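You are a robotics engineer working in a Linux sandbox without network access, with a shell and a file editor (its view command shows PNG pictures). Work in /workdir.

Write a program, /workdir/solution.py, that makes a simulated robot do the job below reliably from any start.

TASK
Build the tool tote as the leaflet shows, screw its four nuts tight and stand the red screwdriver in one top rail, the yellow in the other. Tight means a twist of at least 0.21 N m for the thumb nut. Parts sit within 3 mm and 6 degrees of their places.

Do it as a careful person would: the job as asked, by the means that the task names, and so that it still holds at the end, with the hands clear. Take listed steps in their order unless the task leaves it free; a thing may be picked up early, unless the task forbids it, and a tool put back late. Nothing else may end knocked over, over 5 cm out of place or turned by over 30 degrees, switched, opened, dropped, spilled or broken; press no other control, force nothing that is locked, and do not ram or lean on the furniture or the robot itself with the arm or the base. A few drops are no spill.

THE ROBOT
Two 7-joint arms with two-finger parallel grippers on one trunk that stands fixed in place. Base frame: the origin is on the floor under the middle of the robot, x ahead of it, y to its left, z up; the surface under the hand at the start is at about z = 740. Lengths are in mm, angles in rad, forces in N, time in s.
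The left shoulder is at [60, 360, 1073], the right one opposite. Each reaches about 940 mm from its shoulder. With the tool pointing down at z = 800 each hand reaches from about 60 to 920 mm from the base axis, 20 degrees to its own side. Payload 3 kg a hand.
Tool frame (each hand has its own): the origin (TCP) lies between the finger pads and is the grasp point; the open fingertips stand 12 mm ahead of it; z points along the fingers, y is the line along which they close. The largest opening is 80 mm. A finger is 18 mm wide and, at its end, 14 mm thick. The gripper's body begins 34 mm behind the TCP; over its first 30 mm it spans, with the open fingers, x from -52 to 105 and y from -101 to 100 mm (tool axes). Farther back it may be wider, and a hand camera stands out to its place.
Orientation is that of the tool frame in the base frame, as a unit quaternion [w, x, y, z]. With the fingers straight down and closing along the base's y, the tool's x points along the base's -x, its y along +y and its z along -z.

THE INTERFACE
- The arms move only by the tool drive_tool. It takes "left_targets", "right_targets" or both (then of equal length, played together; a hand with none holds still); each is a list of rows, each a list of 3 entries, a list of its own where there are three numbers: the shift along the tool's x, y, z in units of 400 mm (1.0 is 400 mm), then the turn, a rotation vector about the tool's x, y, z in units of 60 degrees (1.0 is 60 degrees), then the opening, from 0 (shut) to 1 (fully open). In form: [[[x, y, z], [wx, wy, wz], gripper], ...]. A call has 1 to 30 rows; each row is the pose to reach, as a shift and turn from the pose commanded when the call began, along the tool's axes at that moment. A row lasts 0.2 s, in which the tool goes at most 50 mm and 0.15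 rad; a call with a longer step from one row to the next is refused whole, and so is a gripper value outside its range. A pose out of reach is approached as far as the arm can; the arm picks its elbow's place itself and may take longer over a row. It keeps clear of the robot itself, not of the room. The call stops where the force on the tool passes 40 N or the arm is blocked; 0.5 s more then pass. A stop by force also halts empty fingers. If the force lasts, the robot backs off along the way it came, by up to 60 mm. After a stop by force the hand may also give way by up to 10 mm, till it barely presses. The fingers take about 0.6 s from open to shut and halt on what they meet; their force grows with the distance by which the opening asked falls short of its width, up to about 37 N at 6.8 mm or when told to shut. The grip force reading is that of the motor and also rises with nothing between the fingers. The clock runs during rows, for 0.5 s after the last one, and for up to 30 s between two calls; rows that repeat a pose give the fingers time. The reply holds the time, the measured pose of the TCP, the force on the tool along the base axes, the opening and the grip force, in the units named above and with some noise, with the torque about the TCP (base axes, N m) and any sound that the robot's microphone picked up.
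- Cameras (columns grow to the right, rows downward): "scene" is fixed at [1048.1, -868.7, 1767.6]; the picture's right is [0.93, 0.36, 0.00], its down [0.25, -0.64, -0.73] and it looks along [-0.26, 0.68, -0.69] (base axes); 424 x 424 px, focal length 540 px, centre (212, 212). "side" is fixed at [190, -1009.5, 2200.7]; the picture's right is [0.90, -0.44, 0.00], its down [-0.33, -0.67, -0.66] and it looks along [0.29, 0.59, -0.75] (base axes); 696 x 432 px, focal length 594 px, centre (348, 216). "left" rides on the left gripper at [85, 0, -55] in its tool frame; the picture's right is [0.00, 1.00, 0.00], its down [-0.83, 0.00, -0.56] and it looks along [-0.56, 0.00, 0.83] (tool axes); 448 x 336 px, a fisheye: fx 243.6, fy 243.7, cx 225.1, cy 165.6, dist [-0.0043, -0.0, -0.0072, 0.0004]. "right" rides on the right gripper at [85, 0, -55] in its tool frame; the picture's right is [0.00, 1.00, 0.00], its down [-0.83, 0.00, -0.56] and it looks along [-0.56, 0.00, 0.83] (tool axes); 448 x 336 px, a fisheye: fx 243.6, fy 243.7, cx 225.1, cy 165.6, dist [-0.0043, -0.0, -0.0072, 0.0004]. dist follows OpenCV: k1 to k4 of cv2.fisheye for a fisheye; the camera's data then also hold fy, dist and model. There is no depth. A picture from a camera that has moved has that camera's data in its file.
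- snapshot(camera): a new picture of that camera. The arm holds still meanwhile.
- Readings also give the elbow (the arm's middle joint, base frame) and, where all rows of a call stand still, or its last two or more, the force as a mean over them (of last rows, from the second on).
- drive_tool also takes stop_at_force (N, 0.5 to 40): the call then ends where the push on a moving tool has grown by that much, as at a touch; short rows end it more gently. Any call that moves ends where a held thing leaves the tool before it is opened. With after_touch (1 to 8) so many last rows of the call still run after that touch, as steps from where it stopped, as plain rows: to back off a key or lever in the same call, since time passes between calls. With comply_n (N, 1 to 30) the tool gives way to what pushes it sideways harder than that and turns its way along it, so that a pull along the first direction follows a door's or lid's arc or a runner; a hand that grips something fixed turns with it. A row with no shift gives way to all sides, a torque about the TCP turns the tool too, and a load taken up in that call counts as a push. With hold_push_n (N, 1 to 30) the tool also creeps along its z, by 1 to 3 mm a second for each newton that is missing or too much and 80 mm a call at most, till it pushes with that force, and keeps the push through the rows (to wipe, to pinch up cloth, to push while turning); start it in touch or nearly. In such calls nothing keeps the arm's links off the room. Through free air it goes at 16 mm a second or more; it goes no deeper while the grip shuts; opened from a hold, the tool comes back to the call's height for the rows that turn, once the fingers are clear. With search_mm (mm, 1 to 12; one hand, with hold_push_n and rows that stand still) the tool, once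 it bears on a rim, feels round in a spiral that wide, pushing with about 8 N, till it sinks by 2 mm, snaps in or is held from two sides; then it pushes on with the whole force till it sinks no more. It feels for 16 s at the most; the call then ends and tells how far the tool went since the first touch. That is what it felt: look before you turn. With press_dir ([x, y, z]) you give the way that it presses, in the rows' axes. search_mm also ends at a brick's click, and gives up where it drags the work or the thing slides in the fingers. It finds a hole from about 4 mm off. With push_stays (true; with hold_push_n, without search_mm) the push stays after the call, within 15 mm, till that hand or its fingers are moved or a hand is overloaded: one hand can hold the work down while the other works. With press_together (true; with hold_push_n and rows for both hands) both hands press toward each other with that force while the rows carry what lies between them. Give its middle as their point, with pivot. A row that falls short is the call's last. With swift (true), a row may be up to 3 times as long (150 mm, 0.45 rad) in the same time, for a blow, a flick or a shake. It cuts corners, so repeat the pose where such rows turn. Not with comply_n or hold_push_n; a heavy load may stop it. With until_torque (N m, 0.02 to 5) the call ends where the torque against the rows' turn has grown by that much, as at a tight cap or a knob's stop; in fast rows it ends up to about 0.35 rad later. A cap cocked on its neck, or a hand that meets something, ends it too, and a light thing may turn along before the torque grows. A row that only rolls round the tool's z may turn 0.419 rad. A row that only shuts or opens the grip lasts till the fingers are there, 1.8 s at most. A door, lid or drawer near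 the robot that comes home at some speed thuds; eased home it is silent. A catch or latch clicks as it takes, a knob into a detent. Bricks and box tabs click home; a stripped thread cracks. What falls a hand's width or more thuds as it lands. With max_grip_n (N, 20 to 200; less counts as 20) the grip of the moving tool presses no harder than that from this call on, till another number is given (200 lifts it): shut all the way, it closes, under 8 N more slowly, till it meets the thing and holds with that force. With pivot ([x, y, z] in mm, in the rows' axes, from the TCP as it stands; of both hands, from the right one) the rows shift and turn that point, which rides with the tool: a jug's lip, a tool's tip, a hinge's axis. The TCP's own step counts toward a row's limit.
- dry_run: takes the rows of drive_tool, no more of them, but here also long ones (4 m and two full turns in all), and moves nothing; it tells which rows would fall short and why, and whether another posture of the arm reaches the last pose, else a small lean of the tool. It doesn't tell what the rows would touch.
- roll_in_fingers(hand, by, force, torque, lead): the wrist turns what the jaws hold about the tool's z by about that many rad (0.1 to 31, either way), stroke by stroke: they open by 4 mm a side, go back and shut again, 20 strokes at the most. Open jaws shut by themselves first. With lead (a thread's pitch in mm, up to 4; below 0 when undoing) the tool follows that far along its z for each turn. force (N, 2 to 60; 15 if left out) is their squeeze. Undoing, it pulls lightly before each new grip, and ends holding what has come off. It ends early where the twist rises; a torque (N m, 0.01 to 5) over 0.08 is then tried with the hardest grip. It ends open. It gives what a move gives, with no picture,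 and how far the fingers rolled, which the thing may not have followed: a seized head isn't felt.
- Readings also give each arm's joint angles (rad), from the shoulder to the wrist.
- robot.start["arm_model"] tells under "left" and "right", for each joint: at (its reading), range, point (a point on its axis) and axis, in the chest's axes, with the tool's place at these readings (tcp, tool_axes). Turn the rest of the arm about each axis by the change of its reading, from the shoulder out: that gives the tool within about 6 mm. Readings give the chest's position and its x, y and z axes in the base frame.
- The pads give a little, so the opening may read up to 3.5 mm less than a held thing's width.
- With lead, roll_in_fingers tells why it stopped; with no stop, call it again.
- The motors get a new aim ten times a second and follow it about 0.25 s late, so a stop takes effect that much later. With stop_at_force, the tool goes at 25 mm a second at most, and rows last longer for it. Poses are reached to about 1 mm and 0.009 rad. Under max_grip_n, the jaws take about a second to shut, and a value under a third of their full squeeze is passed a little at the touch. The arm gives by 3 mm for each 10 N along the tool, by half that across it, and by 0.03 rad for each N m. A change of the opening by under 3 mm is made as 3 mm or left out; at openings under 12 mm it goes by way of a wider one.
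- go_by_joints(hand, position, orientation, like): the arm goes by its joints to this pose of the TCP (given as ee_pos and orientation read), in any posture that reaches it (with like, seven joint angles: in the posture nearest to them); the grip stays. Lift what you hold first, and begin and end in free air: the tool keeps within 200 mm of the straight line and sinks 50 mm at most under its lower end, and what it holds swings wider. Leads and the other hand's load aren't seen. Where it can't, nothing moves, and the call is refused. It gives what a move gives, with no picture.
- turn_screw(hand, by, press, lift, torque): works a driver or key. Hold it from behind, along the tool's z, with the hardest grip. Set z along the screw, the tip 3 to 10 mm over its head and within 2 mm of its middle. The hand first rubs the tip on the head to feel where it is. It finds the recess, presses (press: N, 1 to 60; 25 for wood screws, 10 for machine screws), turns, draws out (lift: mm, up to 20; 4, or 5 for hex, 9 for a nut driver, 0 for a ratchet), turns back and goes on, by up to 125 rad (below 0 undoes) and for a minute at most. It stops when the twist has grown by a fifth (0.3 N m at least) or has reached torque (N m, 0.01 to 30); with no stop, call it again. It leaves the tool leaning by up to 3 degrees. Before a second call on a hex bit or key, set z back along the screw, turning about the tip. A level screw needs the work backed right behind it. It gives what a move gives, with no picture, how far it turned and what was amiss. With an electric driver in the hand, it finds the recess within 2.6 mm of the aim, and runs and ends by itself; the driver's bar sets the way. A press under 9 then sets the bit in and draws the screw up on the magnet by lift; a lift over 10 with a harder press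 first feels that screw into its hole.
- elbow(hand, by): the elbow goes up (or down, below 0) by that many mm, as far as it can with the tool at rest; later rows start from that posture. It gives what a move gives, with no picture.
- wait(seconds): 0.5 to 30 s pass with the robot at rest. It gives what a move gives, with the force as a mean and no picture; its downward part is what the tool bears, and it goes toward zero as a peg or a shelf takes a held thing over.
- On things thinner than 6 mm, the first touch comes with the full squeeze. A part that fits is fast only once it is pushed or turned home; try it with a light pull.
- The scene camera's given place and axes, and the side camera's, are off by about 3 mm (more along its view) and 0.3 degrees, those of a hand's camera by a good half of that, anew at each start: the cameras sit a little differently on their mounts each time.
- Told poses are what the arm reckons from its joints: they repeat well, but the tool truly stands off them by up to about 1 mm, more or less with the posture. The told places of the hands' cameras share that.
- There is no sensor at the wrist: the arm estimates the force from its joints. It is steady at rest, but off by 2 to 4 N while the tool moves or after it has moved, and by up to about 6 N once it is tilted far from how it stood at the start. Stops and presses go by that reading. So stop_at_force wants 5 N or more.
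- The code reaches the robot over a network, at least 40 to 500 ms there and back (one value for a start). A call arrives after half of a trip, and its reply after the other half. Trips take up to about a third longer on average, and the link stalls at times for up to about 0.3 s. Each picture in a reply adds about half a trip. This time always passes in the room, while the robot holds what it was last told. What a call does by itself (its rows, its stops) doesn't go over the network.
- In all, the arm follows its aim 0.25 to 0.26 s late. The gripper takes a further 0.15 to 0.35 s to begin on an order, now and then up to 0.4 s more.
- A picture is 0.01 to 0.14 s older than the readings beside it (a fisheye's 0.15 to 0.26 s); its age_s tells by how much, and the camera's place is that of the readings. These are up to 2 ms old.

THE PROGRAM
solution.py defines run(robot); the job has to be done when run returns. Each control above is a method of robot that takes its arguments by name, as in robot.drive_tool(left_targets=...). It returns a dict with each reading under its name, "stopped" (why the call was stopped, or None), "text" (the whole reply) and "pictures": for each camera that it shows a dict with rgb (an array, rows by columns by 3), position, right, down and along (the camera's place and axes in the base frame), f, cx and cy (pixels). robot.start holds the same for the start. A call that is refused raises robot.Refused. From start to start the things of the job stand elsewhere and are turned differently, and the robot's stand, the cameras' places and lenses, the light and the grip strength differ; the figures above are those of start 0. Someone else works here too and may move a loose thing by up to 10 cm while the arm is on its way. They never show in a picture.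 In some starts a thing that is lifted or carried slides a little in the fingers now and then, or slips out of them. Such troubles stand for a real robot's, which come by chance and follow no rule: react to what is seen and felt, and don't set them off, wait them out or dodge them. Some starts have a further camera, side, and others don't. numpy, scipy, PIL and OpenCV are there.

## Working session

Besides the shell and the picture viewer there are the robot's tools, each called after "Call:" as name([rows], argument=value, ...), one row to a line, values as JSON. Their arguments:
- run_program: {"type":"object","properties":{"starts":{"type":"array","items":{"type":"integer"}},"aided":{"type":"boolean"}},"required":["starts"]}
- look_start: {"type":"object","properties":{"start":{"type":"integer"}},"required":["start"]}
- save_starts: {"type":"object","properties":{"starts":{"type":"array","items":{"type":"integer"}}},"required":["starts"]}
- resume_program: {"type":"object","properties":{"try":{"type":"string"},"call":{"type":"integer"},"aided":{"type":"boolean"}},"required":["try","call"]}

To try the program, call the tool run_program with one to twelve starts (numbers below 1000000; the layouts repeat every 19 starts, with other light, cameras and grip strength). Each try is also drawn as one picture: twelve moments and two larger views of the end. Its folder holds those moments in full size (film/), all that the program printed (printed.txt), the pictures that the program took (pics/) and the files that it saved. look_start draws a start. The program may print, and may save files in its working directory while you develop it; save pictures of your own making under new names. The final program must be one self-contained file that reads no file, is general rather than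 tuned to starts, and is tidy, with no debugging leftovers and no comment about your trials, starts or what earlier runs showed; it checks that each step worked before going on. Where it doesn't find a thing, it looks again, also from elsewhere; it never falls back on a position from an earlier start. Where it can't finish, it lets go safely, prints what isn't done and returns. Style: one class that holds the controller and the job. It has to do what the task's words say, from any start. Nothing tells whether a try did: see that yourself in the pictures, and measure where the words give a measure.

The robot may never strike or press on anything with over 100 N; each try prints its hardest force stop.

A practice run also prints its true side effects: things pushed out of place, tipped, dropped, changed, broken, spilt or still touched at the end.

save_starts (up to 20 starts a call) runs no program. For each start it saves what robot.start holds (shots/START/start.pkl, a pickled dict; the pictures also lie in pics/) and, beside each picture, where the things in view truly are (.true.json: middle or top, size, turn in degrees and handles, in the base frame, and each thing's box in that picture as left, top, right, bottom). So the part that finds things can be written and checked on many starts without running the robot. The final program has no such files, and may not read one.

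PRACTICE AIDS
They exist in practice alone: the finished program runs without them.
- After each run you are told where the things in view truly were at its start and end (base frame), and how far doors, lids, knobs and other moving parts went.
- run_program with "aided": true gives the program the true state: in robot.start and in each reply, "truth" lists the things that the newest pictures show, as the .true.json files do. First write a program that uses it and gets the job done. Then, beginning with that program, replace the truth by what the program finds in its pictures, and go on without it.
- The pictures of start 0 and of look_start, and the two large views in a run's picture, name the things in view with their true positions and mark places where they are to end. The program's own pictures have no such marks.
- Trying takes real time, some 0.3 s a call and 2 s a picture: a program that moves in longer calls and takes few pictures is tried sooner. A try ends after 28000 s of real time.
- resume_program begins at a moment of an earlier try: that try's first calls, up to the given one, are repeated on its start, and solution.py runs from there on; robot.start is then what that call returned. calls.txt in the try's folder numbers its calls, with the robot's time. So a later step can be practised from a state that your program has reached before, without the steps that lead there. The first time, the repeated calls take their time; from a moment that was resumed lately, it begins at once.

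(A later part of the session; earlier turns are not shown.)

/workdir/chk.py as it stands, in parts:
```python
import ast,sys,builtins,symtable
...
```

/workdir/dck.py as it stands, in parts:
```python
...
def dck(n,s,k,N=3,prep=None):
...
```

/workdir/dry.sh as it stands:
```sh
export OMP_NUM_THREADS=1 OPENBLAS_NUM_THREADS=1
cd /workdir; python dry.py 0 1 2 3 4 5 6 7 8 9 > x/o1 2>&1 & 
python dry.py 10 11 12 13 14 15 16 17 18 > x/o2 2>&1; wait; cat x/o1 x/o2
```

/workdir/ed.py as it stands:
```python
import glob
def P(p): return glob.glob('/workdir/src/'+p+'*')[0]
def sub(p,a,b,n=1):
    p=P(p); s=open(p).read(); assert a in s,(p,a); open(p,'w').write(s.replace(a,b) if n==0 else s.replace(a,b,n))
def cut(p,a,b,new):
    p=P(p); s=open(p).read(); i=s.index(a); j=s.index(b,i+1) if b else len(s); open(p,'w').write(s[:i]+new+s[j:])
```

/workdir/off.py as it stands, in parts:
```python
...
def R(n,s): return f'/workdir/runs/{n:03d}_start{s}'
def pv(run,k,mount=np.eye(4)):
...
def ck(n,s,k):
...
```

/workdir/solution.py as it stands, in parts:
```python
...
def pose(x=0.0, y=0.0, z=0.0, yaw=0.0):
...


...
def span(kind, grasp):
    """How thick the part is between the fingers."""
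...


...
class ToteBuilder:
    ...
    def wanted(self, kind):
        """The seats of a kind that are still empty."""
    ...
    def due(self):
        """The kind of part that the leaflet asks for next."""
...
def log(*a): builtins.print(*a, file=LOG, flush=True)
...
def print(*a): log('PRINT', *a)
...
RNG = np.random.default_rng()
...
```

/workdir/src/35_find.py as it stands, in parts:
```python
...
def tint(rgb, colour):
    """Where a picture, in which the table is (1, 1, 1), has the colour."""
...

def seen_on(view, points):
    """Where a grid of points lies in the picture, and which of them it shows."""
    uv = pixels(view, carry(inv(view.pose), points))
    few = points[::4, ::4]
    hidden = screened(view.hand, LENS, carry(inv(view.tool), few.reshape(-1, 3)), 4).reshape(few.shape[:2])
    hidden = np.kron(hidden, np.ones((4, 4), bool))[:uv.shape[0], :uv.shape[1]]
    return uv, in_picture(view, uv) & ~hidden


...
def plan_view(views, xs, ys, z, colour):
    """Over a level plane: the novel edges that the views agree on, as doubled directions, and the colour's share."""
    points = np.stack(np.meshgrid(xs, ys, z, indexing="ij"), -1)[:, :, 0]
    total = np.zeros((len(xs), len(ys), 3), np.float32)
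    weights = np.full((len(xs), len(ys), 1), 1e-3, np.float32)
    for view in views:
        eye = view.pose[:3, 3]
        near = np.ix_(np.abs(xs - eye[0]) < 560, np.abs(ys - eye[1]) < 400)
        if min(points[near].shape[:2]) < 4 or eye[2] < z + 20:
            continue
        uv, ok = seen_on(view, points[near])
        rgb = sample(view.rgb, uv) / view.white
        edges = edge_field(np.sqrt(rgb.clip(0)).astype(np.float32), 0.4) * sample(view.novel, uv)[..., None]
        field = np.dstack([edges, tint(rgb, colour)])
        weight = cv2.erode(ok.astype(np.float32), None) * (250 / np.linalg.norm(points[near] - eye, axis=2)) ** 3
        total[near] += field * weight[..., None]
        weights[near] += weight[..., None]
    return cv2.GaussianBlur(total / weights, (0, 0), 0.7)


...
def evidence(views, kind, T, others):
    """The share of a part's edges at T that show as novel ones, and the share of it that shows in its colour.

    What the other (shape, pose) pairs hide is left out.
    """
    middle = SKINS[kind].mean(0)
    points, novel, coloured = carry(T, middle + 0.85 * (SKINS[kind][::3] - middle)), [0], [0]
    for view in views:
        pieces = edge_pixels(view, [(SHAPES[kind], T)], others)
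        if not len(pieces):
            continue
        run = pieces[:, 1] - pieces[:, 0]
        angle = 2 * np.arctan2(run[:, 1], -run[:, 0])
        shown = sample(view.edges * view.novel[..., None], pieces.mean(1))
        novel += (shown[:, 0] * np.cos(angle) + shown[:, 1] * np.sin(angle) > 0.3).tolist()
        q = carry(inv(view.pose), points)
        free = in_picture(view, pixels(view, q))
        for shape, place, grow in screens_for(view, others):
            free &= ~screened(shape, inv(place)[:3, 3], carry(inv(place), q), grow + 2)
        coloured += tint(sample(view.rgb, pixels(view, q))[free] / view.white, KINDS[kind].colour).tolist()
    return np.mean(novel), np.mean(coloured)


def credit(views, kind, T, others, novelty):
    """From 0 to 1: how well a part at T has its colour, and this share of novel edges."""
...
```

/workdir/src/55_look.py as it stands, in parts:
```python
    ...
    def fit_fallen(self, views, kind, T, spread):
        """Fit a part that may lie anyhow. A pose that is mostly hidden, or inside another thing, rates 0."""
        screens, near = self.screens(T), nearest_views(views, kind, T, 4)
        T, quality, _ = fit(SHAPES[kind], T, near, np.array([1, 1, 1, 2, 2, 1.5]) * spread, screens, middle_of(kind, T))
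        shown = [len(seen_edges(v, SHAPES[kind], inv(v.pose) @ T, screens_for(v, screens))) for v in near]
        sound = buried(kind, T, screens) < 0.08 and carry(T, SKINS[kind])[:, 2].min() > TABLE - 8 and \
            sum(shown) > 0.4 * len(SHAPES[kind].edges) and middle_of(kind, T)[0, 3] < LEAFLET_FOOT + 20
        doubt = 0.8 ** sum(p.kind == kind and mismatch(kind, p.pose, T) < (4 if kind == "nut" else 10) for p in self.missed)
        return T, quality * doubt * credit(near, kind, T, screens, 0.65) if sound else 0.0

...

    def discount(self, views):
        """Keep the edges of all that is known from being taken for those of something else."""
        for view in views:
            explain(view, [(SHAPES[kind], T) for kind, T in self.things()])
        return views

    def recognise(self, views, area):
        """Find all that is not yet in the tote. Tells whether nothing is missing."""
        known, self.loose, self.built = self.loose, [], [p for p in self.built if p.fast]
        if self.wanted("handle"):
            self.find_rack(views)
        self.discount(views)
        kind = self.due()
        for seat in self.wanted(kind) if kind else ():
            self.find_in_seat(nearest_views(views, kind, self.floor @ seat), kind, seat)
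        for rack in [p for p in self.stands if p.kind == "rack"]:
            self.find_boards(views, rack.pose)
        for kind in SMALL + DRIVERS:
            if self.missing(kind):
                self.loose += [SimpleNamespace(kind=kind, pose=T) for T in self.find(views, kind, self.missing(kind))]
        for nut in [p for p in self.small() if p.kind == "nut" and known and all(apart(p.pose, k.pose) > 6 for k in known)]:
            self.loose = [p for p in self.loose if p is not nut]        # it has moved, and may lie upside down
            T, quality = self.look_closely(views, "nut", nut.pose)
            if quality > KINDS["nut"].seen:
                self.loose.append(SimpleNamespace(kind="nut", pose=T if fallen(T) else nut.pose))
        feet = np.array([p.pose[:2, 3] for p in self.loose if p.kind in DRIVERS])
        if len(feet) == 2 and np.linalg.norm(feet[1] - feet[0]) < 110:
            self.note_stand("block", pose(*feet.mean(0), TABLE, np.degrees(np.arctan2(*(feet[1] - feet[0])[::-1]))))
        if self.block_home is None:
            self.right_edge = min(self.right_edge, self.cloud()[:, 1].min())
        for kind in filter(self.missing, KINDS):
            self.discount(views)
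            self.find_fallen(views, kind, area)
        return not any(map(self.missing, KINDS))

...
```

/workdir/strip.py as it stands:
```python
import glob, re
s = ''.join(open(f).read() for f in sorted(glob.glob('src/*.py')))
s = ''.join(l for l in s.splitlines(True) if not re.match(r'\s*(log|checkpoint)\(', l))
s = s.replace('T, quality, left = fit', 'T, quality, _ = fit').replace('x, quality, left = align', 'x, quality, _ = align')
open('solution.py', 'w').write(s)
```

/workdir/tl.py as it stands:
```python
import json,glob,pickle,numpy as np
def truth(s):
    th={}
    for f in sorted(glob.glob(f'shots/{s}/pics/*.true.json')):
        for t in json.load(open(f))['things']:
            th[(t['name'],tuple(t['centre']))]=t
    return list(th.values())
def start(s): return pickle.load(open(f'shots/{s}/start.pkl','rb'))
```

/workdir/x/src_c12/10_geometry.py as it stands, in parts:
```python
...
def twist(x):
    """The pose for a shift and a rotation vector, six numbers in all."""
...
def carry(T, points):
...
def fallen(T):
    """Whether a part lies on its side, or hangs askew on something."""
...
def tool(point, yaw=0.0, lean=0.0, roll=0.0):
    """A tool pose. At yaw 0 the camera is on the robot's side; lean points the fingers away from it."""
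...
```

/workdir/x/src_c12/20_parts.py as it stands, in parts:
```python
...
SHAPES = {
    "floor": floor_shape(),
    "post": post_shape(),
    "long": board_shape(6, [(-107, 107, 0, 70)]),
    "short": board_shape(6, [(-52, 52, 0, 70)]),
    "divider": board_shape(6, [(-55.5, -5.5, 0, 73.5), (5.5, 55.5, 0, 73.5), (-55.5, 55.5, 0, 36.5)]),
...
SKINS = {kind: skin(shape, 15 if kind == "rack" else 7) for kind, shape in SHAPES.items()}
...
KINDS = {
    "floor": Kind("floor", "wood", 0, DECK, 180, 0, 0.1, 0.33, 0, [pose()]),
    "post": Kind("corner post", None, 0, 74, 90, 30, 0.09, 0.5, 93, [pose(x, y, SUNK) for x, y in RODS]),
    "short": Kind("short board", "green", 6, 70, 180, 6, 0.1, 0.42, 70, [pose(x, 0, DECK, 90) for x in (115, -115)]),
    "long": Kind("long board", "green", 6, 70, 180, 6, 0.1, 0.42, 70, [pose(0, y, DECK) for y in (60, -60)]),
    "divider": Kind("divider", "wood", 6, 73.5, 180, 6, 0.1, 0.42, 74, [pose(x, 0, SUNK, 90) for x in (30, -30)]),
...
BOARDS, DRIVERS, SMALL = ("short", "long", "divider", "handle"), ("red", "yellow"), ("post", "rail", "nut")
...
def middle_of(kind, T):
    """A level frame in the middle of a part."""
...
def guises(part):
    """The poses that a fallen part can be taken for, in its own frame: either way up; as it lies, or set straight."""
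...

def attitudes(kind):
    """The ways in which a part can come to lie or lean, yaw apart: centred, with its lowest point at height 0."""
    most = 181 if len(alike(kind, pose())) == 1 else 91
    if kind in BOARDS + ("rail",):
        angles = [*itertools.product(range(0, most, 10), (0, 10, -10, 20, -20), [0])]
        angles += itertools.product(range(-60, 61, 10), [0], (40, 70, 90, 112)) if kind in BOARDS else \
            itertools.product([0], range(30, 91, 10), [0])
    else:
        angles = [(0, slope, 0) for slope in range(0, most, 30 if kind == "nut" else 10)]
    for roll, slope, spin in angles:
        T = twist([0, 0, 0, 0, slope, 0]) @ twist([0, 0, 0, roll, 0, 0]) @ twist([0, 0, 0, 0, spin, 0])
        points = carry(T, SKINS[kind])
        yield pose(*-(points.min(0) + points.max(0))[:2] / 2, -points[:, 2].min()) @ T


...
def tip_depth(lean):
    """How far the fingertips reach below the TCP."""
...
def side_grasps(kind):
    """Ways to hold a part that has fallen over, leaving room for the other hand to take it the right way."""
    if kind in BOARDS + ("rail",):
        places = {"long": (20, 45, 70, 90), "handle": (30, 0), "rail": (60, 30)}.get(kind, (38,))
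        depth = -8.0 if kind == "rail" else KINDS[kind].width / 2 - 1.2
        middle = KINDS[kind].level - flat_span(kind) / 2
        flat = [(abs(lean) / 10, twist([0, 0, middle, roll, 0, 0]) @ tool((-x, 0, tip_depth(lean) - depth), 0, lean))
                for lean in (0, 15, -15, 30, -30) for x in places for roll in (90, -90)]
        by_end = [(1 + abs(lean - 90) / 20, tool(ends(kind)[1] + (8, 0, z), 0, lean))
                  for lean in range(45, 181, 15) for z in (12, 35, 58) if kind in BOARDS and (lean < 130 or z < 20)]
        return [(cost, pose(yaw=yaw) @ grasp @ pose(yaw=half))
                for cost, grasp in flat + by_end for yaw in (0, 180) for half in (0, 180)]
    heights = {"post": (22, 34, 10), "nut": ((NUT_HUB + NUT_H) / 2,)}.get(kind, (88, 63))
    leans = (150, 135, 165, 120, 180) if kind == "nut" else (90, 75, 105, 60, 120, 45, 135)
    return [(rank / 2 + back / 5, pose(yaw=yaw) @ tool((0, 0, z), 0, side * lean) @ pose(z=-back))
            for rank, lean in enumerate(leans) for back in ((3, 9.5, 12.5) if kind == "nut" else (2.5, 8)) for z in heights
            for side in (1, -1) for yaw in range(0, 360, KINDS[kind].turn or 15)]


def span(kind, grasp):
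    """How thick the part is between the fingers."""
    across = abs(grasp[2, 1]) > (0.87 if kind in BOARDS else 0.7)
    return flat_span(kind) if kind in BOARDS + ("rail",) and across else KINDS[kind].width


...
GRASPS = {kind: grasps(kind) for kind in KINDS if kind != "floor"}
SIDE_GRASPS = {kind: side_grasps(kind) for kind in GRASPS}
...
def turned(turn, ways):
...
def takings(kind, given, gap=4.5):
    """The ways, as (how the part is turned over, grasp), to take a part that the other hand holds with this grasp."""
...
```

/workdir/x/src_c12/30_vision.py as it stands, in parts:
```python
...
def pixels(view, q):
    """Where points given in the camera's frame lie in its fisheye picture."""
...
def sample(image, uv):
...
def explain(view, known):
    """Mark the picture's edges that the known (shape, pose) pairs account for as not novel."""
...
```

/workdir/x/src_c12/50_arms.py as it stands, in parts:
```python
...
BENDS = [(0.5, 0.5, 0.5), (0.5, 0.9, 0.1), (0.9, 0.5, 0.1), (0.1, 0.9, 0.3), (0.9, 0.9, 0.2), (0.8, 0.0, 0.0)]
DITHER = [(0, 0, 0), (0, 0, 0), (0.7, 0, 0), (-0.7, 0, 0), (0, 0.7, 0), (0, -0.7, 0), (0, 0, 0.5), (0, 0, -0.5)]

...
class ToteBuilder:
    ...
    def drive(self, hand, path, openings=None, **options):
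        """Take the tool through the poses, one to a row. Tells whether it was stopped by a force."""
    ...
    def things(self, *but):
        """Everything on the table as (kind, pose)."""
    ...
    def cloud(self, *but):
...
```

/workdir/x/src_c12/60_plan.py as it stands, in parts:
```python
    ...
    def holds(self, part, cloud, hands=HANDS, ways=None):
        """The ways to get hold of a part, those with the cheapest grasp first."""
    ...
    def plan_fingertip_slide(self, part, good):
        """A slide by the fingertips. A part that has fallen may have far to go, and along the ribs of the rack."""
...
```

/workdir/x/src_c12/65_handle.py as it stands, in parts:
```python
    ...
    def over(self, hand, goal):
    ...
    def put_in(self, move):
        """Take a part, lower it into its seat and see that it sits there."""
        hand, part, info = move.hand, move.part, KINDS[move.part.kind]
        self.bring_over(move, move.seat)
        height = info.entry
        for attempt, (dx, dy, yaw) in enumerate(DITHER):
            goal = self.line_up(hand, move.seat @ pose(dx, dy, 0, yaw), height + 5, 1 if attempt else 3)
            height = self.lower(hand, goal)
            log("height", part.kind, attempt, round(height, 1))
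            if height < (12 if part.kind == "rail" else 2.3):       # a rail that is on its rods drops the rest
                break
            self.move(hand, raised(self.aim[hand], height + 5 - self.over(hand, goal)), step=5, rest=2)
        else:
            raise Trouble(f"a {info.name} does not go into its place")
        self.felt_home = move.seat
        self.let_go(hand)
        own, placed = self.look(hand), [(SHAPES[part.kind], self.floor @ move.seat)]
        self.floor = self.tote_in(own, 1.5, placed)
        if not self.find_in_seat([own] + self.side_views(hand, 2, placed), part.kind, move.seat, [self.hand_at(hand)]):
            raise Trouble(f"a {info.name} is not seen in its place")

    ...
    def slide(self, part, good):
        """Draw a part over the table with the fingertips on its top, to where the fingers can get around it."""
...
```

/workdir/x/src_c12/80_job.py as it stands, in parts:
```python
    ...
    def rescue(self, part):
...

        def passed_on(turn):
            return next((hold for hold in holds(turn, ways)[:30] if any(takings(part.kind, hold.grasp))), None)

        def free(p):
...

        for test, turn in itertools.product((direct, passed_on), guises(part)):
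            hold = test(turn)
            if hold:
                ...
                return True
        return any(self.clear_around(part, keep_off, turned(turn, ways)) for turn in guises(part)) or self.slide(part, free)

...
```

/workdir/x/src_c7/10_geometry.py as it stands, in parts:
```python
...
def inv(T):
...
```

```bash
cd /workdir && sed -n '/^def make_view/,/^def [a-z_]*(.*):$/p' src/30_vision.py | head -30; sed -n '/^def edge_pixels/,/^def align/p' src/30_vision.py | head -60; grep -n "^def " src/30_vision.py; grep -n "evidence(\|credit(" src/*.py | cut -c1-90
```

```text
def make_view(picture, opening, mount):
    """A hand camera's picture with its pose; mount corrects the pose that came with it."""
    told = np.eye(4)
    told[:3, :3] = np.array([picture["right"], picture["down"], picture["along"]], float).T
    told[:3, 3] = picture["position"]
    view = SimpleNamespace(rgb=cv2.GaussianBlur(np.asarray(picture["rgb"], np.float32), (0, 0), 0.6),
                           told=told, pose=told @ mount, tool=told @ inv(CAMERA), hand=solid(PALM + fingers(opening)),
                           focal=np.array([picture["f"], picture["fy"]]), dist=np.array(picture["dist"], float),
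                           centre=np.array([picture["cx"], picture["cy"]]))
    view.white = table_colour(view)
    tone = np.sqrt(view.rgb.clip(0))
    view.edges = edge_field(tone, 2.5)
    view.novel = np.ones(tone.shape[:2], np.float32)
    return view


def edge_field(tone, faint):
def edge_pixels(view, placed, others=()):
    """The edge pieces that the view shows of these (shape, pose) pairs, in the picture."""
    pieces = [np.zeros((0, 2, 2))]
    for i, (shape, T) in enumerate(placed):
        near = [(other, P) for other, P in [*placed[:i], *placed[i + 1:], *others] if apart(P, T) < 260]
        T = inv(view.pose) @ T
        pieces.append(pixels(view, carry(T, seen_edges(view, shape, T, screens_for(view, near)))))
    return np.concatenate(pieces)


def traced(view, pieces, width):
    mask = np.zeros(view.rgb.shape[:2], np.uint8)
    return cv2.polylines(mask, list(np.rint(16 * pieces).astype(np.int32)), False, 1, width, shift=4) > 0


def explain(view, known):
    """Mark the picture's edges that the known (shape, pose) pairs account for as not novel."""
    pieces = edge_pixels(view, known)
    run = pieces[:, 1] - pieces[:, 0]
    expected = np.degrees(2 * np.arctan2(run[:, 1], -run[:, 0]))
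    shown = np.degrees(np.arctan2(view.edges[..., 1], view.edges[..., 0]))
    view.novel[:] = 1
    for angle in range(0, 360, 30):
        view.novel[traced(view, pieces[np.abs(wrap(expected - angle)) <= 15], 5) & (np.abs(wrap(shown - angle)) < 45)] = 0


def fit_all(placed, views, sigma, others=(), frame=None):
    """Refine (shape, pose) pairs as one rigid body; sigma is along and about the frame's axes, or the first one's.

    Gives the first one's new pose, the share of edge pieces that were found, and the spread that is left.
    """
    frame = placed[0][1] if frame is None else frame
    terms = [(v, shape, lambda x, A=inv(v.pose) @ frame, B=inv(frame) @ T: A @ twist(x) @ B,
              screens_for(v, [*others, *placed[:i], *placed[i + 1:]]))
             for v in views for i, (shape, T) in enumerate(placed)]
    x, quality, spread = align(terms, sigma)
    return frame @ twist(x) @ inv(frame) @ placed[0][1], quality, spread


def fit(shape, T, views, sigma, others=(), frame=None):
    return fit_all([(shape, T)], views, sigma, others, frame)


3:def make_view(picture, opening, mount):
19:def edge_field(tone, faint):
26:def pixels(view, q):
35:def in_picture(view, uv, margin=4):
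41:def sample(image, uv):
47:def unhidden(shape, T, screens):
67:def seen_edges(view, shape, T, screens):
74:def edge_profiles(terms, x, sigma, span):
99:def best_shift(strength, slopes, sigma):
117:def align(terms, sigma):
154:def screens_for(view, others):
160:def edge_pixels(view, placed, others=()):
170:def traced(view, pieces, width):
175:def explain(view, known):
186:def fit_all(placed, views, sigma, others=(), frame=None):
199:def fit(shape, T, views, sigma, others=(), frame=None):
src/35_find.py:205:def evidence(views, kind, T, others):
src/35_find.py:228:def credit(views, kind, T, others, novelty):
src/35_find.py:230:    novel, coloured = evidence(views, kind, T, others)
src/55_look.py:109:                quality *= credit(near, kind, T, others, 0.3 if KINDS[k
src/55_look.py:132:        if kind in BOARDS and not hands and best[1] * credit(views, kin
src/55_look.py:151:        return T, quality * doubt * credit(near, kind, T, screens, 0.65
```

```bash
cd /workdir && cat > t2.py <<'E'
from ed import *
sub('30','''    view.novel = np.ones(tone.shape[:2], np.float32)
''','''    view.novel = np.ones(tone.shape[:2], np.float32)
    view.green = spare_green(view, [])
''')
sub('35','''def seen_on(view, points):''','''def spare_green(view, boards):
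    """Where a picture is green although none of these boards, each given by its points, is there."""
    mask = tint(view.rgb / view.white, "green").astype(np.float32)
    for points in boards:
        hull = cv2.convexHull(np.rint(pixels(view, carry(inv(view.pose), points))).astype(np.int32))
        cv2.polylines(cv2.fillConvexPoly(mask, hull, 0), [hull], True, 0, 5)
    return mask


def seen_on(view, points):''')
sub('35','''np.dstack([edges, tint(rgb, colour)])''','''np.dstack([edges, sample(view.green, uv) if colour == "green" else tint(rgb, colour)])''')
sub('35','''    """The share of a part's edges at T that show as novel ones, and the share of it that shows in its colour.
''','''    """The share of a part's edges at T that show as novel ones, and the shares of it in its colour and in spare green.
''')
sub('35','''    points, novel, coloured = carry(T, middle + 0.85 * (SKINS[kind][::3] - middle)), [0], [0]''','''    points, novel, coloured, green = carry(T, middle + 0.85 * (SKINS[kind][::3] - middle)), [0], [0], [0]''')
sub('35','''    return np.mean(novel), np.mean(coloured)
''','''        green += sample(view.green, pixels(view, q))[free].tolist()
    return np.mean(novel), np.mean(coloured), np.mean(green)
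''')
cut('35','def credit(','def attitudes','''def credit(views, kind, T, others, novelty, stray=False):
    """From 0 to 1: how well a part at T has its colour, and this share of novel edges.

    For a stray green board, green that nothing else accounts for makes up for some of the edges.
    """
    novel, coloured, green = evidence(views, kind, T, others)
    edges, green = min(1.0, novel / novelty), green * stray * (KINDS[kind].colour == "green")
    return max(edges, (edges + green) / 2) * (min(1.0, coloured / 0.3) if KINDS[kind].colour else 1.0)


''')
sub('55','credit(near, kind, T, screens, 0.65)','credit(near, kind, T, screens, 0.65, stray=True)')
cut('55','    def discount(','    def recognise','''    def discount(self, views):
        """Keep the edges and the green of all that is known from being taken for those of something else."""
        boards = [carry(T, SKINS[kind]) for kind, T in self.things() if kind in ("short", "long")]
        for view in views:
            explain(view, [(SHAPES[kind], T) for kind, T in self.things()])
            view.green = spare_green(view, boards)
        return views

''')
E
python t2.py; sed -i 's/^area=/b.discount(vs); area=/' t3.py
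(python t3.py 208 short > x/o1.txt 2>&1 &) ; python t3.py 208 long; sleep 2; cat x/o1.txt; tail -c 700 fall.py
```

```text
Traceback (most recent call last):
  File "/workdir/t3.py", line 6, in <module>
    t=time.time(); st=search(vs,kind,area,(0,7,20,45,66,88),b.cloud(),50); print(time.time()-t)
                      ~~~~~~^^^^^^^^^^^^^^^^^^^^^^^^^^^^^^^^^^^^^^^^^^^^^
  File "<string>", line 942, in search
  File "<string>", line 865, in edge_volume
  File "<string>", line 815, in plan_view
AttributeError: 'types.SimpleNamespace' object has no attribute 'green'
fallen_poses(v,kind,area); out.append((kind,f)); print(run,s,k,kind,'%.0fs'%(time.time()-t),[(middle_of(kind,T)[:3,3].round().astype(int).tolist(),round(tilt_of(alike(kind,T)[0])),round(float(q),2)) for T,q in f[:1]+[x for x in f if apart(middle_of(kind,x[0]),middle_of(kind,f[0][0]))>25][:2]],flush=True)
    b.find_fallen=ff; b.recognise(vs,area)
    if not out: print(run,s,k,kind,'nothing missing'); return None
    kind,f=out[0]; v=nearest_views(vs,kind,f[0][0],1) or vs
    return draw(v[0],[(SHAPES[kind],f[0][0])],1.2)
if __name__=='__main__':
    ims=[i for i in (case(*map(int,a.split(','))) for a in sys.argv[1:]) if i is not None]
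    mont(ims,3,'v/f%s.png'%sys.argv[1].replace(',','_'))Traceback (most recent call last):
  File "/workdir/t2.py", line 25, in <module>
    cut('35','def credit(','def attitudes','''def credit(views, kind, T, others, novelty, stray=False):
    ~~~^^^^^^^^^^^^^^^^^^^^^^^^^^^^^^^^^^^^^^^^^^^^^^^^^^^^^^^^^^^^^^^^^^^^^^^^^^^^^^^^^^^^^^^^^^^^^^^^
        """From 0 to 1: how well a part at T has its colour, and this share of novel edges.
        ^^^^^^^^^^^^^^^^^^^^^^^^^^^^^^^^^^^^^^^^^^^^^^^^^^^^^^^^^^^^^^^^^^^^^^^^^^^^^^^^^^^
    ...<7 lines>...
    
    
    ''')
    ^^^^
  File "/workdir/ed.py", line 6, in cut
    p=P(p); s=open(p).read(); i=s.index(a); j=s.index(b,i+1) if b else len(s); open(p,'w').write(s[:i]+new+s[j:])
                                              ~~~~~~~^^^^^^^
ValueError: substring not found
Traceback (most recent call last):
  File "/workdir/t3.py", line 6, in <module>
    t=time.time(); st=search(vs,kind,area,(0,7,20,45,66,88),b.cloud(),50); print(time.time()-t)
                      ~~~~~~^^^^^^^^^^^^^^^^^^^^^^^^^^^^^^^^^^^^^^^^^^^^^
  File "<string>", line 942, in search
  File "<string>", line 865, in edge_volume
  File "<string>", line 815, in plan_view
AttributeError: 'types.SimpleNamespace' object has no attribute 'green'
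```

```bash
cd /workdir && python - <<'E'
s=open('t2.py').read()
s='from ed import *\n'+s[s.index("cut('35','def credit('"):].replace("'def attitudes'","''")
s=s.replace('''else 1.0)


\'\'\')''','''else 1.0)
\'\'\')''')
open('t2.py','w').write(s)
E
python t2.py && tail -12 src/35_find.py && head -c 200 src/40_paths.py && tail -c 200 x/src_c12/35_find.py | cat -A | tail -4
(python t3.py 208 short > x/o1.txt 2>&1 &) ; python t3.py 208 long; sleep 2; cat x/o1.txt
```

```text
        green += sample(view.green, pixels(view, q))[free].tolist()
    return np.mean(novel), np.mean(coloured), np.mean(green)


def credit(views, kind, T, others, novelty, stray=False):
    """From 0 to 1: how well a part at T has its colour, and this share of novel edges.

    For a stray green board, green that nothing else accounts for makes up for some of the edges.
    """
    novel, coloured, green = evidence(views, kind, T, others)
    edges, green = min(1.0, novel / novelty), green * stray * (KINDS[kind].colour == "green")
    return max(edges, (edges + green) / 2) * (min(1.0, coloured / 0.3) if KINDS[kind].colour else 1.0)
# ---------------------------------------------------------------- reach and paths

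UPPER_ARM, FOREARM, WRIST_OFFSET, WRIST_TO_TCP = 326.6, 392.8, 88.0, 207.0
WRIST_MIDDLE, WRIST_SWING = 45.0, 164.0      novel, coloured = evidence(views, kind, T, others)$
    return min(1.0, novel / novelty) * (min(1.0, coloured / 0.3) if KINDS[kind].colour else 1.0)$
$
$
21.9726140499115
[([709.0, 347.0, 782.0], 91), ([706.0, 361.0, 784.0], 93), ([710.0, 345.0, 784.0], 94), ([682.0, 374.0, 838.0], 88), ([702.0, 365.0, 791.0], 95), ([705.0, 345.0, 793.0], 95), ([699.0, 379.0, 786.0], 91), ([699.0, 359.0, 802.0], 94)]
[([714.0, 346.0, 772.0], 86, 0.51, 13), ([712.0, 346.0, 768.0], 103, 0.48, 12), ([712.0, 346.0, 777.0], 84, 0.4, 2), ([704.0, 357.0, 775.0], 112, 0.36, 1), ([703.0, 365.0, 775.0], 111, 0.33, 4)]
(np.float64(0.23786407766990292), np.float64(0.9982578397212544), np.float64(0.9982184855987801)) 0.7689164280891418
15.670843124389648
[([606.0, 366.0, 843.0], 93), ([607.0, 370.0, 795.0], 10), ([605.0, 378.0, 802.0], 131), ([613.0, 361.0, 781.0], 85), ([609.0, 372.0, 798.0], 2), ([603.0, 383.0, 818.0], 48), ([608.0, 369.0, 807.0], 7), ([604.0, 367.0, 837.0], 25)]
[([606.0, 373.0, 798.0], 0, 0.45, 1), ([605.0, 373.0, 798.0], 1, 0.44, 6), ([605.0, 373.0, 798.0], 0, 0.44, 4), ([605.0, 373.0, 798.0], 1, 0.44, 16), ([610.0, 363.0, 785.0], 17, 0.2, 13)]
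(np.float64(0.31527093596059114), np.float64(0.6140845070422535), np.float64(0.621240909818009)) 0.7926861047744751
```

```bash
cd /workdir && printf '\n\n' >> src/35_find.py && (timeout 500 python fall.py 28,201,2 28,201,4 28,202,3 28,203,3 28,205,1 28,205,5 28,207,5 > x/o2.txt 2>&1 &) ; cat > t2.py <<'E'
from off import *
import off
def why(s,k,n=28):
    self=ck(n,s,k); part=[p for p in self.loose if fallen(p.pose)][0]; t=time.time()
    ways0 = GRASPS[part.kind] + SIDE_GRASPS[part.kind]
    def best(p):
        hs=[(hold.cramp,turn,hold) for turn in guises(p) for hold in self.holds(p, self.cloud(p), ways=turned(turn, ways0))]
        ok=[c for c,turn,hold in hs if (inv(turn) @ hold.grasp)[2, 2] < -0.8 or any(takings(p.kind, inv(turn) @ hold.grasp))]
        return len(hs),round(min(ok,default=9),2)
    def free(p): return best(p)[1]<1.8
    def show(p): print('   ',middle_of(p.kind,p.pose)[:2,3].round(),best(p)); return False
    print(s,k,part.kind,best(part))
    self.plan_fingertip_slide(part,show)
    t=time.time(); m=self.plan_fingertip_slide(part,lambda p:self.plan_fingertip_slide(p,free))
    print('  two legs:',m and m.shift[:2,3].round(),'%.0f'%(time.time()-t),flush=True)
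for s,k in [(201,13),(201,27),(202,21),(205,22),(208,23)]: why(s,k)
E
timeout 400 python t2.py; cat x/o2.txt
```

```text
201 13 short (0, 9)
    [554. 173.] (12, np.float64(2.43))
    [547. 197.] (16, np.float64(2.37))
  two legs: None 4
201 27 divider (0, 9)
    [815. 145.] (5, np.float64(2.42))
    [839. 152.] (5, np.float64(2.08))
  two legs: [127.  10.] 6
202 21 handle (0, 9)
    [862. 107.] (0, 9)
  two legs: None 7
205 22 handle (0, 9)
    [808.  99.] (0, 9)
    [813.  75.] (0, 9)
    [788.  69.] (0, 9)
    [794.  45.] (0, 9)
    [799.  20.] (0, 9)
  two legs: None 31
208 23 divider (1, 9)
    [556. 242.] (0, 9)
    [552. 266.] (0, 9)
    [548. 291.] (0, 9)
    [545. 316.] (0, 9)
    [541. 340.] (0, 9)
  two legs: None 5
28 201 2 short 30s [([578, 180, 746], 85, 0.84), ([589, 149, 748], 88, 0.32)]
```

```bash
cd /workdir && sed -n '26,33p;57,72p' src/20_parts.py && cat > t2.py <<'E'
from ed import *
sub('20','''        by_end = [(1''','''        flat += [(0.5 + abs(lean) / 10, twist([0, 0, 113, roll, 0, 0]) @ tool((-52, 0, tip_depth(lean) - depth), 90, lean))
                 for lean in range(-45, 46, 15) for roll in (90, -90) if kind == "handle"]      # beside the window
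        by_end = [(1''')
sub('20','''    across = abs(grasp[2, 1]) > (0.87 if kind in BOARDS else 0.7)
''','''    if kind == "handle" and abs(grasp[0, 1]) > 0.87:
        return 16.0
    across = abs(grasp[2, 1]) > (0.87 if kind in BOARDS else 0.7)
''')
cut('80','        def free(p):','        for test, turn','''        def free(p, cramp=1.8):
            return any(hold.cramp < cramp and ((inv(turn) @ hold.grasp)[2, 2] < -0.8 or any(takings(p.kind, inv(turn) @ hold.grasp)))
                       for turn in guises(p) for hold in self.holds(p, self.cloud(p), ways=turned(turn, ways)))

''')
sub('80','''for turn in guises(part)) or self.slide(part, free)''','''for turn in guises(part)) or \\
            any(self.slide(part, good) for good in (free, lambda p: self.plan_fingertip_slide(p, free), lambda p: free(p, 2.6)))''')
sub('50','''DITHER = [(0, 0, 0), (0, 0, 0), (0.7, 0, 0), (-0.7, 0, 0), (0, 0.7, 0), (0, -0.7, 0), (0, 0, 0.5), (0, 0, -0.5)]''','''DITHER = [(0, 0, 0), (0, 0, 0), (0, 0, -0.5), (-0.7, 0, 0), (0, 0, 0.5), (0.7, 0, 0), (0, 0.7, 0), (0, -0.7, 0)]''')
sub('65','''            log("height", part.kind, attempt, round(height, 1))
''','''            if attempt and part.kind == "divider" and 2.3 < height < 7:     # on the rim of its groove
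                self.drive(hand, [self.aim[hand]] * 3, hold_push_n=6, search_mm=2, press_dir=(-goal[2, :3]).tolist())
                height = self.over(hand, goal)
                log("searched", self.now["text"][-400:])
            log("height", part.kind, attempt, round(height, 1))
''')
E
python t2.py && cat > t3.py <<'E'
from dck import *
for s,k in [(205,22),(202,21),(201,13),(201,27)]: dck(28,s,k,4)
E
timeout 400 python t3.py; cat x/o2.txt
```

```text
def board_shape(thickness, panels):
    """A board whose few edges across its thickness count threefold, as they alone place it when seen edge-on."""
    shape = solid([box(x0, x1, -thickness / 2, thickness / 2, z0, z1) for x0, x1, z0, z1 in panels], 7)
    across = shape.edges[:, 0, 1] != shape.edges[:, 1, 1]
    return shape._replace(edges=np.repeat(shape.edges, np.where(across, 3, 1), 0))


def rail_shape():
SHAPES = {
    "floor": floor_shape(),
    "post": post_shape(),
    "long": board_shape(6, [(-107, 107, 0, 70)]),
    "short": board_shape(6, [(-52, 52, 0, 70)]),
    "divider": board_shape(6, [(-55.5, -5.5, 0, 73.5), (5.5, 55.5, 0, 73.5), (-55.5, 55.5, 0, 36.5)]),
    "handle": board_shape(9, [(-90, -34, 0, 73.5), (34, 90, 0, 73.5), (-26, 26, 0, 73.5), (-72, 72, 37, 100),
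                              (-60, -43, 90, 148), (43, 60, 90, 148), (-60, 60, 129, 148)]),
    "rail": rail_shape(),
    "nut": nut_shape(),
    "red": driver_shape(),
    "yellow": driver_shape(),
    "rack": rack_shape(),
    "block": solid([box(-65, 65, -20, 20, 0, 44)], 10),
}
SKINS = {kind: skin(shape, 15 if kind == "rack" else 7) for kind, shape in SHAPES.items()}
28 205 22 ['haL>/105', 'HANDOVER', '<27>', 'raR'] [] 1
28 202 21 ['slide-ha00', 'slide-ha00', 'slide-ha00', "TROUBLE a handle board can't be brought to its place"] [] 16
28 201 13 ['slide-sh00', 'slide-sh00', 'slide-shL25', 'shL>/90', 'HANDOVER', '<6>'] [] 6
28 201 27 ['slide-di00', 'slide-diL127', 'diL>/90', 'HANDOVER', '<6>'] [] 9
28 201 2 short 30s [([578, 180, 746], 85, 0.84), ([589, 149, 748], 88, 0.32)]
28 201 4 divider nothing missing
28 202 3 long nothing missing
28 203 3 short 24s [([637, 163, 762], 90, 0.79), ([630, 139, 762], 86, 0.32), ([630, 139, 762], 86, 0.31)]
28 205 1 short 30s [([581, 203, 752], 87, 0.77), ([562, 248, 794], 78, 0.21)]
```

```bash
cd /workdir && python - <<'E'
from ed import *
sub('20','tool((-52, 0, tip_depth','tool((-51.5, 0, tip_depth')
sub('20','''        return 16.0
    across''','''        return 17.0
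    across''')
E
cat mk.sh; grep -n "^DROP\|^UNTIL" solution.py x/*.txt | cut -c1-200; cat x/quick.txt; sed -n '/^def flat_span/,/^def squared/p' src/20_parts.py; cat x/o2.txt | tail -2
```

```text
#!/bin/bash
# mk.sh [tail]  -> dev build with src/dev.txt + tail ; mk.sh final -> clean build
cd /workdir
if [ "$1" = final ]; then python strip.py; else cat src/*.py src/dev.txt $1 > solution.py; fi
python -m py_compile solution.py && wc -l solution.py
solution.py:2519:DROP = dict(post=0.1, short=0.45, long=0.55, divider=0.55, handle=0.5, rail=0.25, nut=0.25); UNTIL = 'red'
x/tmp.txt:19:DROP = dict(post=0.1, short=0.45, long=0.55, divider=0.55, handle=0.5, rail=0.25, nut=0.25); UNTIL = 'red'
_full = ToteBuilder.tighten
def _tighten(self, hand, nut, first, swing):
    if not any(p.kind == 'nut' and p.fast for p in self.built): return _full(self, hand, nut, first, swing)
    self.sight_nut(hand, nut); self.let_go(hand); nut.fast = True
ToteBuilder.tighten = _tighten
def flat_span(kind):
    """What the fingers span of a board that lies flat: its height, or the bar over the handle board's window."""
    return 19.0 if kind == "handle" else KINDS[kind].level


def side_grasps(kind):
    """Ways to hold a part that has fallen over, leaving room for the other hand to take it the right way."""
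    if kind in BOARDS + ("rail",):
        places = {"long": (20, 45, 70, 90), "handle": (30, 0), "rail": (60, 30)}.get(kind, (38,))
        depth = -8.0 if kind == "rail" else KINDS[kind].width / 2 - 1.2
        middle = KINDS[kind].level - flat_span(kind) / 2
        flat = [(abs(lean) / 10, twist([0, 0, middle, roll, 0, 0]) @ tool((-x, 0, tip_depth(lean) - depth), 0, lean))
                for lean in (0, 15, -15, 30, -30) for x in places for roll in (90, -90)]
        flat += [(0.5 + abs(lean) / 10, twist([0, 0, 113, roll, 0, 0]) @ tool((-51.5, 0, tip_depth(lean) - depth), 90, lean))
                 for lean in range(-45, 46, 15) for roll in (90, -90) if kind == "handle"]      # beside the window
        by_end = [(1 + abs(lean - 90) / 20, tool(ends(kind)[1] + (8, 0, z), 0, lean))
                  for lean in range(45, 181, 15) for z in (12, 35, 58) if kind in BOARDS and (lean < 130 or z < 20)]
        return [(cost, pose(yaw=yaw) @ grasp @ pose(yaw=half))
                for cost, grasp in flat + by_end for yaw in (0, 180) for half in (0, 180)]
    heights = {"post": (22, 34, 10), "nut": ((NUT_HUB + NUT_H) / 2,)}.get(kind, (88, 63))
    leans = (150, 135, 165, 120, 180) if kind == "nut" else (90, 75, 105, 60, 120, 45, 135)
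    return [(rank / 2 + back / 5, pose(yaw=yaw) @ tool((0, 0, z), 0, side * lean) @ pose(z=-back))
            for rank, lean in enumerate(leans) for back in ((3, 9.5, 12.5) if kind == "nut" else (2.5, 8)) for z in heights
            for side in (1, -1) for yaw in range(0, 360, KINDS[kind].turn or 15)]


def span(kind, grasp):
    """How thick the part is between the fingers."""
    if kind == "handle" and abs(grasp[0, 1]) > 0.87:
        return 17.0
    across = abs(grasp[2, 1]) > (0.87 if kind in BOARDS else 0.7)
    return flat_span(kind) if kind in BOARDS + ("rail",) and across else KINDS[kind].width


def squared(kind, grasp):
28 203 3 short 24s [([637, 163, 762], 90, 0.79), ([630, 139, 762], 86, 0.32), ([630, 139, 762], 86, 0.31)]
28 205 1 short 30s [([581, 203, 752], 87, 0.77), ([562, 248, 794], 78, 0.21)]
```

```bash
cd /workdir && python - <<'E'
s=open('x/drop.txt').read()
s=s.replace("k = int(min(len(path), 1 + len(path) * RNG.uniform() ** 1.5))","k = int(min(len(path), 1 + len(path) * (RNG.uniform(0.15, 0.55) if part.kind == 'handle' else RNG.uniform(0.05, 0.35))))")
s=s.replace("while self.due() != UNTIL:","while self.due() != UNTIL and self.now['time_s'] < 1450:")
s+='''
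DROP = dict(short=0.15, long=0.15, handle=1.0); UNTIL = 'rail'
SIDE_GRASPS['handle'] = [(c + (0 if abs(g[0, 1]) > 0.87 else 1), g) for c, g in SIDE_GRASPS['handle'] if abs(g[2, 1]) < 0.87 or c > 0.5]
_line = ToteBuilder.line_up
def _line_up(self, hand, seat, height, spread):
    if self.held[hand].kind == 'divider':
        seat = seat @ (pose(0, 1.5, 0) if len(self.wanted('divider')) == 2 else pose(1.0, -1.0, 0))
    return _line(self, hand, seat, height, spread)
ToteBuilder.line_up = _line_up
'''
open('x/tmp.txt','w').write(s)
E
./mk.sh x/tmp.txt && python chk.py; python -c "
import solution as S, collections
print(collections.Counter((round(c,1), S.span('handle',g)) for c,g in S.SIDE_GRASPS['handle']))"; cat src/dev.txt | head -30; (./dry.sh > x/dry.out 2>&1 &)
```

```text
2575 solution.py
undefined checkpoint in build
undefined checkpoint in _build
unused {'Spy', 'run', 'grasps', 'time', 'side_grasps'}
no attr set() unused methods {'__init__', 'build'}
Counter({(2.5, 19.0): 32, (4.0, 19.0): 32, (3.5, 9): 24, (2.8, 9): 24, (5.0, 17.0): 16, (3.5, 17.0): 16, (2.0, 17.0): 16, (4.2, 9): 16, (2.0, 9): 12, (0.5, 17.0): 8, (5.0, 9): 4, (5.8, 9): 4, (6.5, 9): 4})


# ======================================================================= dev
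import builtins, pickle, time, traceback
np.set_printoptions(precision=2, suppress=True, linewidth=200)
LOG = open('log.txt', 'w')
def log(*a): builtins.print(*a, file=LOG, flush=True)
class Spy:
    def __init__(s, robot): s.r = robot; s.start = robot.start; s.Refused = robot.Refused; s.n = 0; s.last = robot.start; s.truth = {}; s.k = 0
    def __getattr__(s, name):
        def call(**kw):
            r = getattr(s.r, name)(**kw); s.n += 1
            if name == 'snapshot':
                cam = kw['camera']
                pickle.dump((r['pictures'][cam], cam, {k: v for k, v in s.last.items() if k not in ('pictures', 'arm_model')}, r.get('truth')), open(f'p{s.k:03d}.pkl', 'wb'))
                log(f'  #{s.n} pic {s.k} {cam}'); s.k += 1; s.shot = r
                return r
            if name == 'dry_run': return r
            s.last = r
            h = kw.get('hand') or ('left' if 'left_targets' in kw else 'right')
            extra = [l for l in r['text'].split('\n') if not l.startswith(('left', 'right', 'time_s', 'chest', 'truth')) or ' hand ' in l]
            o = {k: (len(v) if k.endswith('targets') else v) for k, v in kw.items() if k != 'hand'}
            log(f"  #{s.n} t={r['time_s']} {name[:5]} {h[0]} {list(o.values())} p={r[h+'_ee_pos']} F={r[h+'_wrist_force']} T={r[h+'_torque']} w={r[h+'_gripper_width']} g={r[h+'_grip_force']}", r['stopped'] or '', *extra)
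            return r
        return call
```

```bash
cd /workdir && cat x/full.txt; echo ----; sed -n '2498,2524p' runs/028_start200/solution.py | cut -c1-160
```

```text
STATE = None
CK = [0]
def checkpoint(b):
    i = CK[0]; CK[0] += 1
    pickle.dump((b.robot.n, {k: v for k, v in b.__dict__.items() if k not in ('robot', 'now', 'take_stock')}), open(f'ck{i:02d}.pkl', 'wb'))
    log(f"== ck{i} call {b.robot.n} t={b.robot.last['time_s']} built {len(b.built) - 1} cpu {time.process_time():.0f}")
def begin(robot):
    robot = Spy(robot)
    if STATE:
        import base64
        robot.n, d = pickle.loads(base64.b64decode(STATE)); b = ToteBuilder.__new__(ToteBuilder); b.__dict__.update({'strays': []}, **d); b.robot = robot; b.now = robot.r.wait(seconds=0.5); robot.n += 1; robot.last = b.now
        b.take_stock = lambda: b.__dict__.pop('take_stock')
        return b
    return ToteBuilder(robot)
def print(*a): log('PRINT', *a)
def run(robot):
    try: begin(robot).build()
    except Exception: log('CRASH', traceback.format_exc()[-900:])
----
            log(f"  #{s.n} t={r['time_s']} {name[:5]} {h[0]} {list(o.values())} p={r[h+'_ee_pos']} F={r[h+'_wrist_force']} T={r[h+'_torque']} w={r[h+'_gripper_w
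            return r
        return call
STATE = None
CK = [0]
def checkpoint(b):
    i = CK[0]; CK[0] += 1
    pickle.dump((b.robot.n, {k: v for k, v in b.__dict__.items() if k not in ('robot', 'now', 'take_stock')}), open(f'ck{i:02d}.pkl', 'wb'))
    log(f"== ck{i} call {b.robot.n} t={b.robot.last['time_s']} built {len(b.built) - 1} cpu {time.process_time():.0f}")
def begin(robot):
    robot = Spy(robot)
    if STATE:
        import base64
        robot.n, d = pickle.loads(base64.b64decode(STATE)); b = ToteBuilder.__new__(ToteBuilder); b.__dict__.update({'strays': []}, **d); b.robot = robot; b.now
        b.take_stock = lambda: b.__dict__.pop('take_stock')
        return b
    return ToteBuilder(robot)
def print(*a): log('PRINT', *a)
def run(robot):
    try: begin(robot).build()
    except Exception: log('CRASH', traceback.format_exc()[-900:])
DROP = dict(post=0.1, short=0.45, long=0.55, divider=0.55, handle=0.5, rail=0.25, nut=0.25); UNTIL = 'red'
import sys
RNG = np.random.default_rng()
_drive = ToteBuilder.drive
def _drop_drive(self, hand, path, openings=None, **o):
    part = self.held[hand]
```

```bash
cd /workdir && cat x/full.txt x/tmp.txt > x/tmp2.txt && ./mk.sh x/tmp2.txt && python chk.py
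cd /tmp && timeout 100 python - <<'E'
import sys; sys.path.insert(0,'/workdir')
import os; os.chdir('/workdir')
from off import *
b=ck(28,209,3); vs=[pv(R(28,209),k) for k in (0,1,2)]; b.discount(vs); print(vs[1].green.shape, vs[1].green.mean(), spare_green(vs[1],[]).mean())
E
```

```text
2593 solution.py
unused {'side_grasps', 'run', 'grasps'}
no attr set() unused methods {'__init__', 'build'}
(336, 448) 0.0011625744 0.04999734
```

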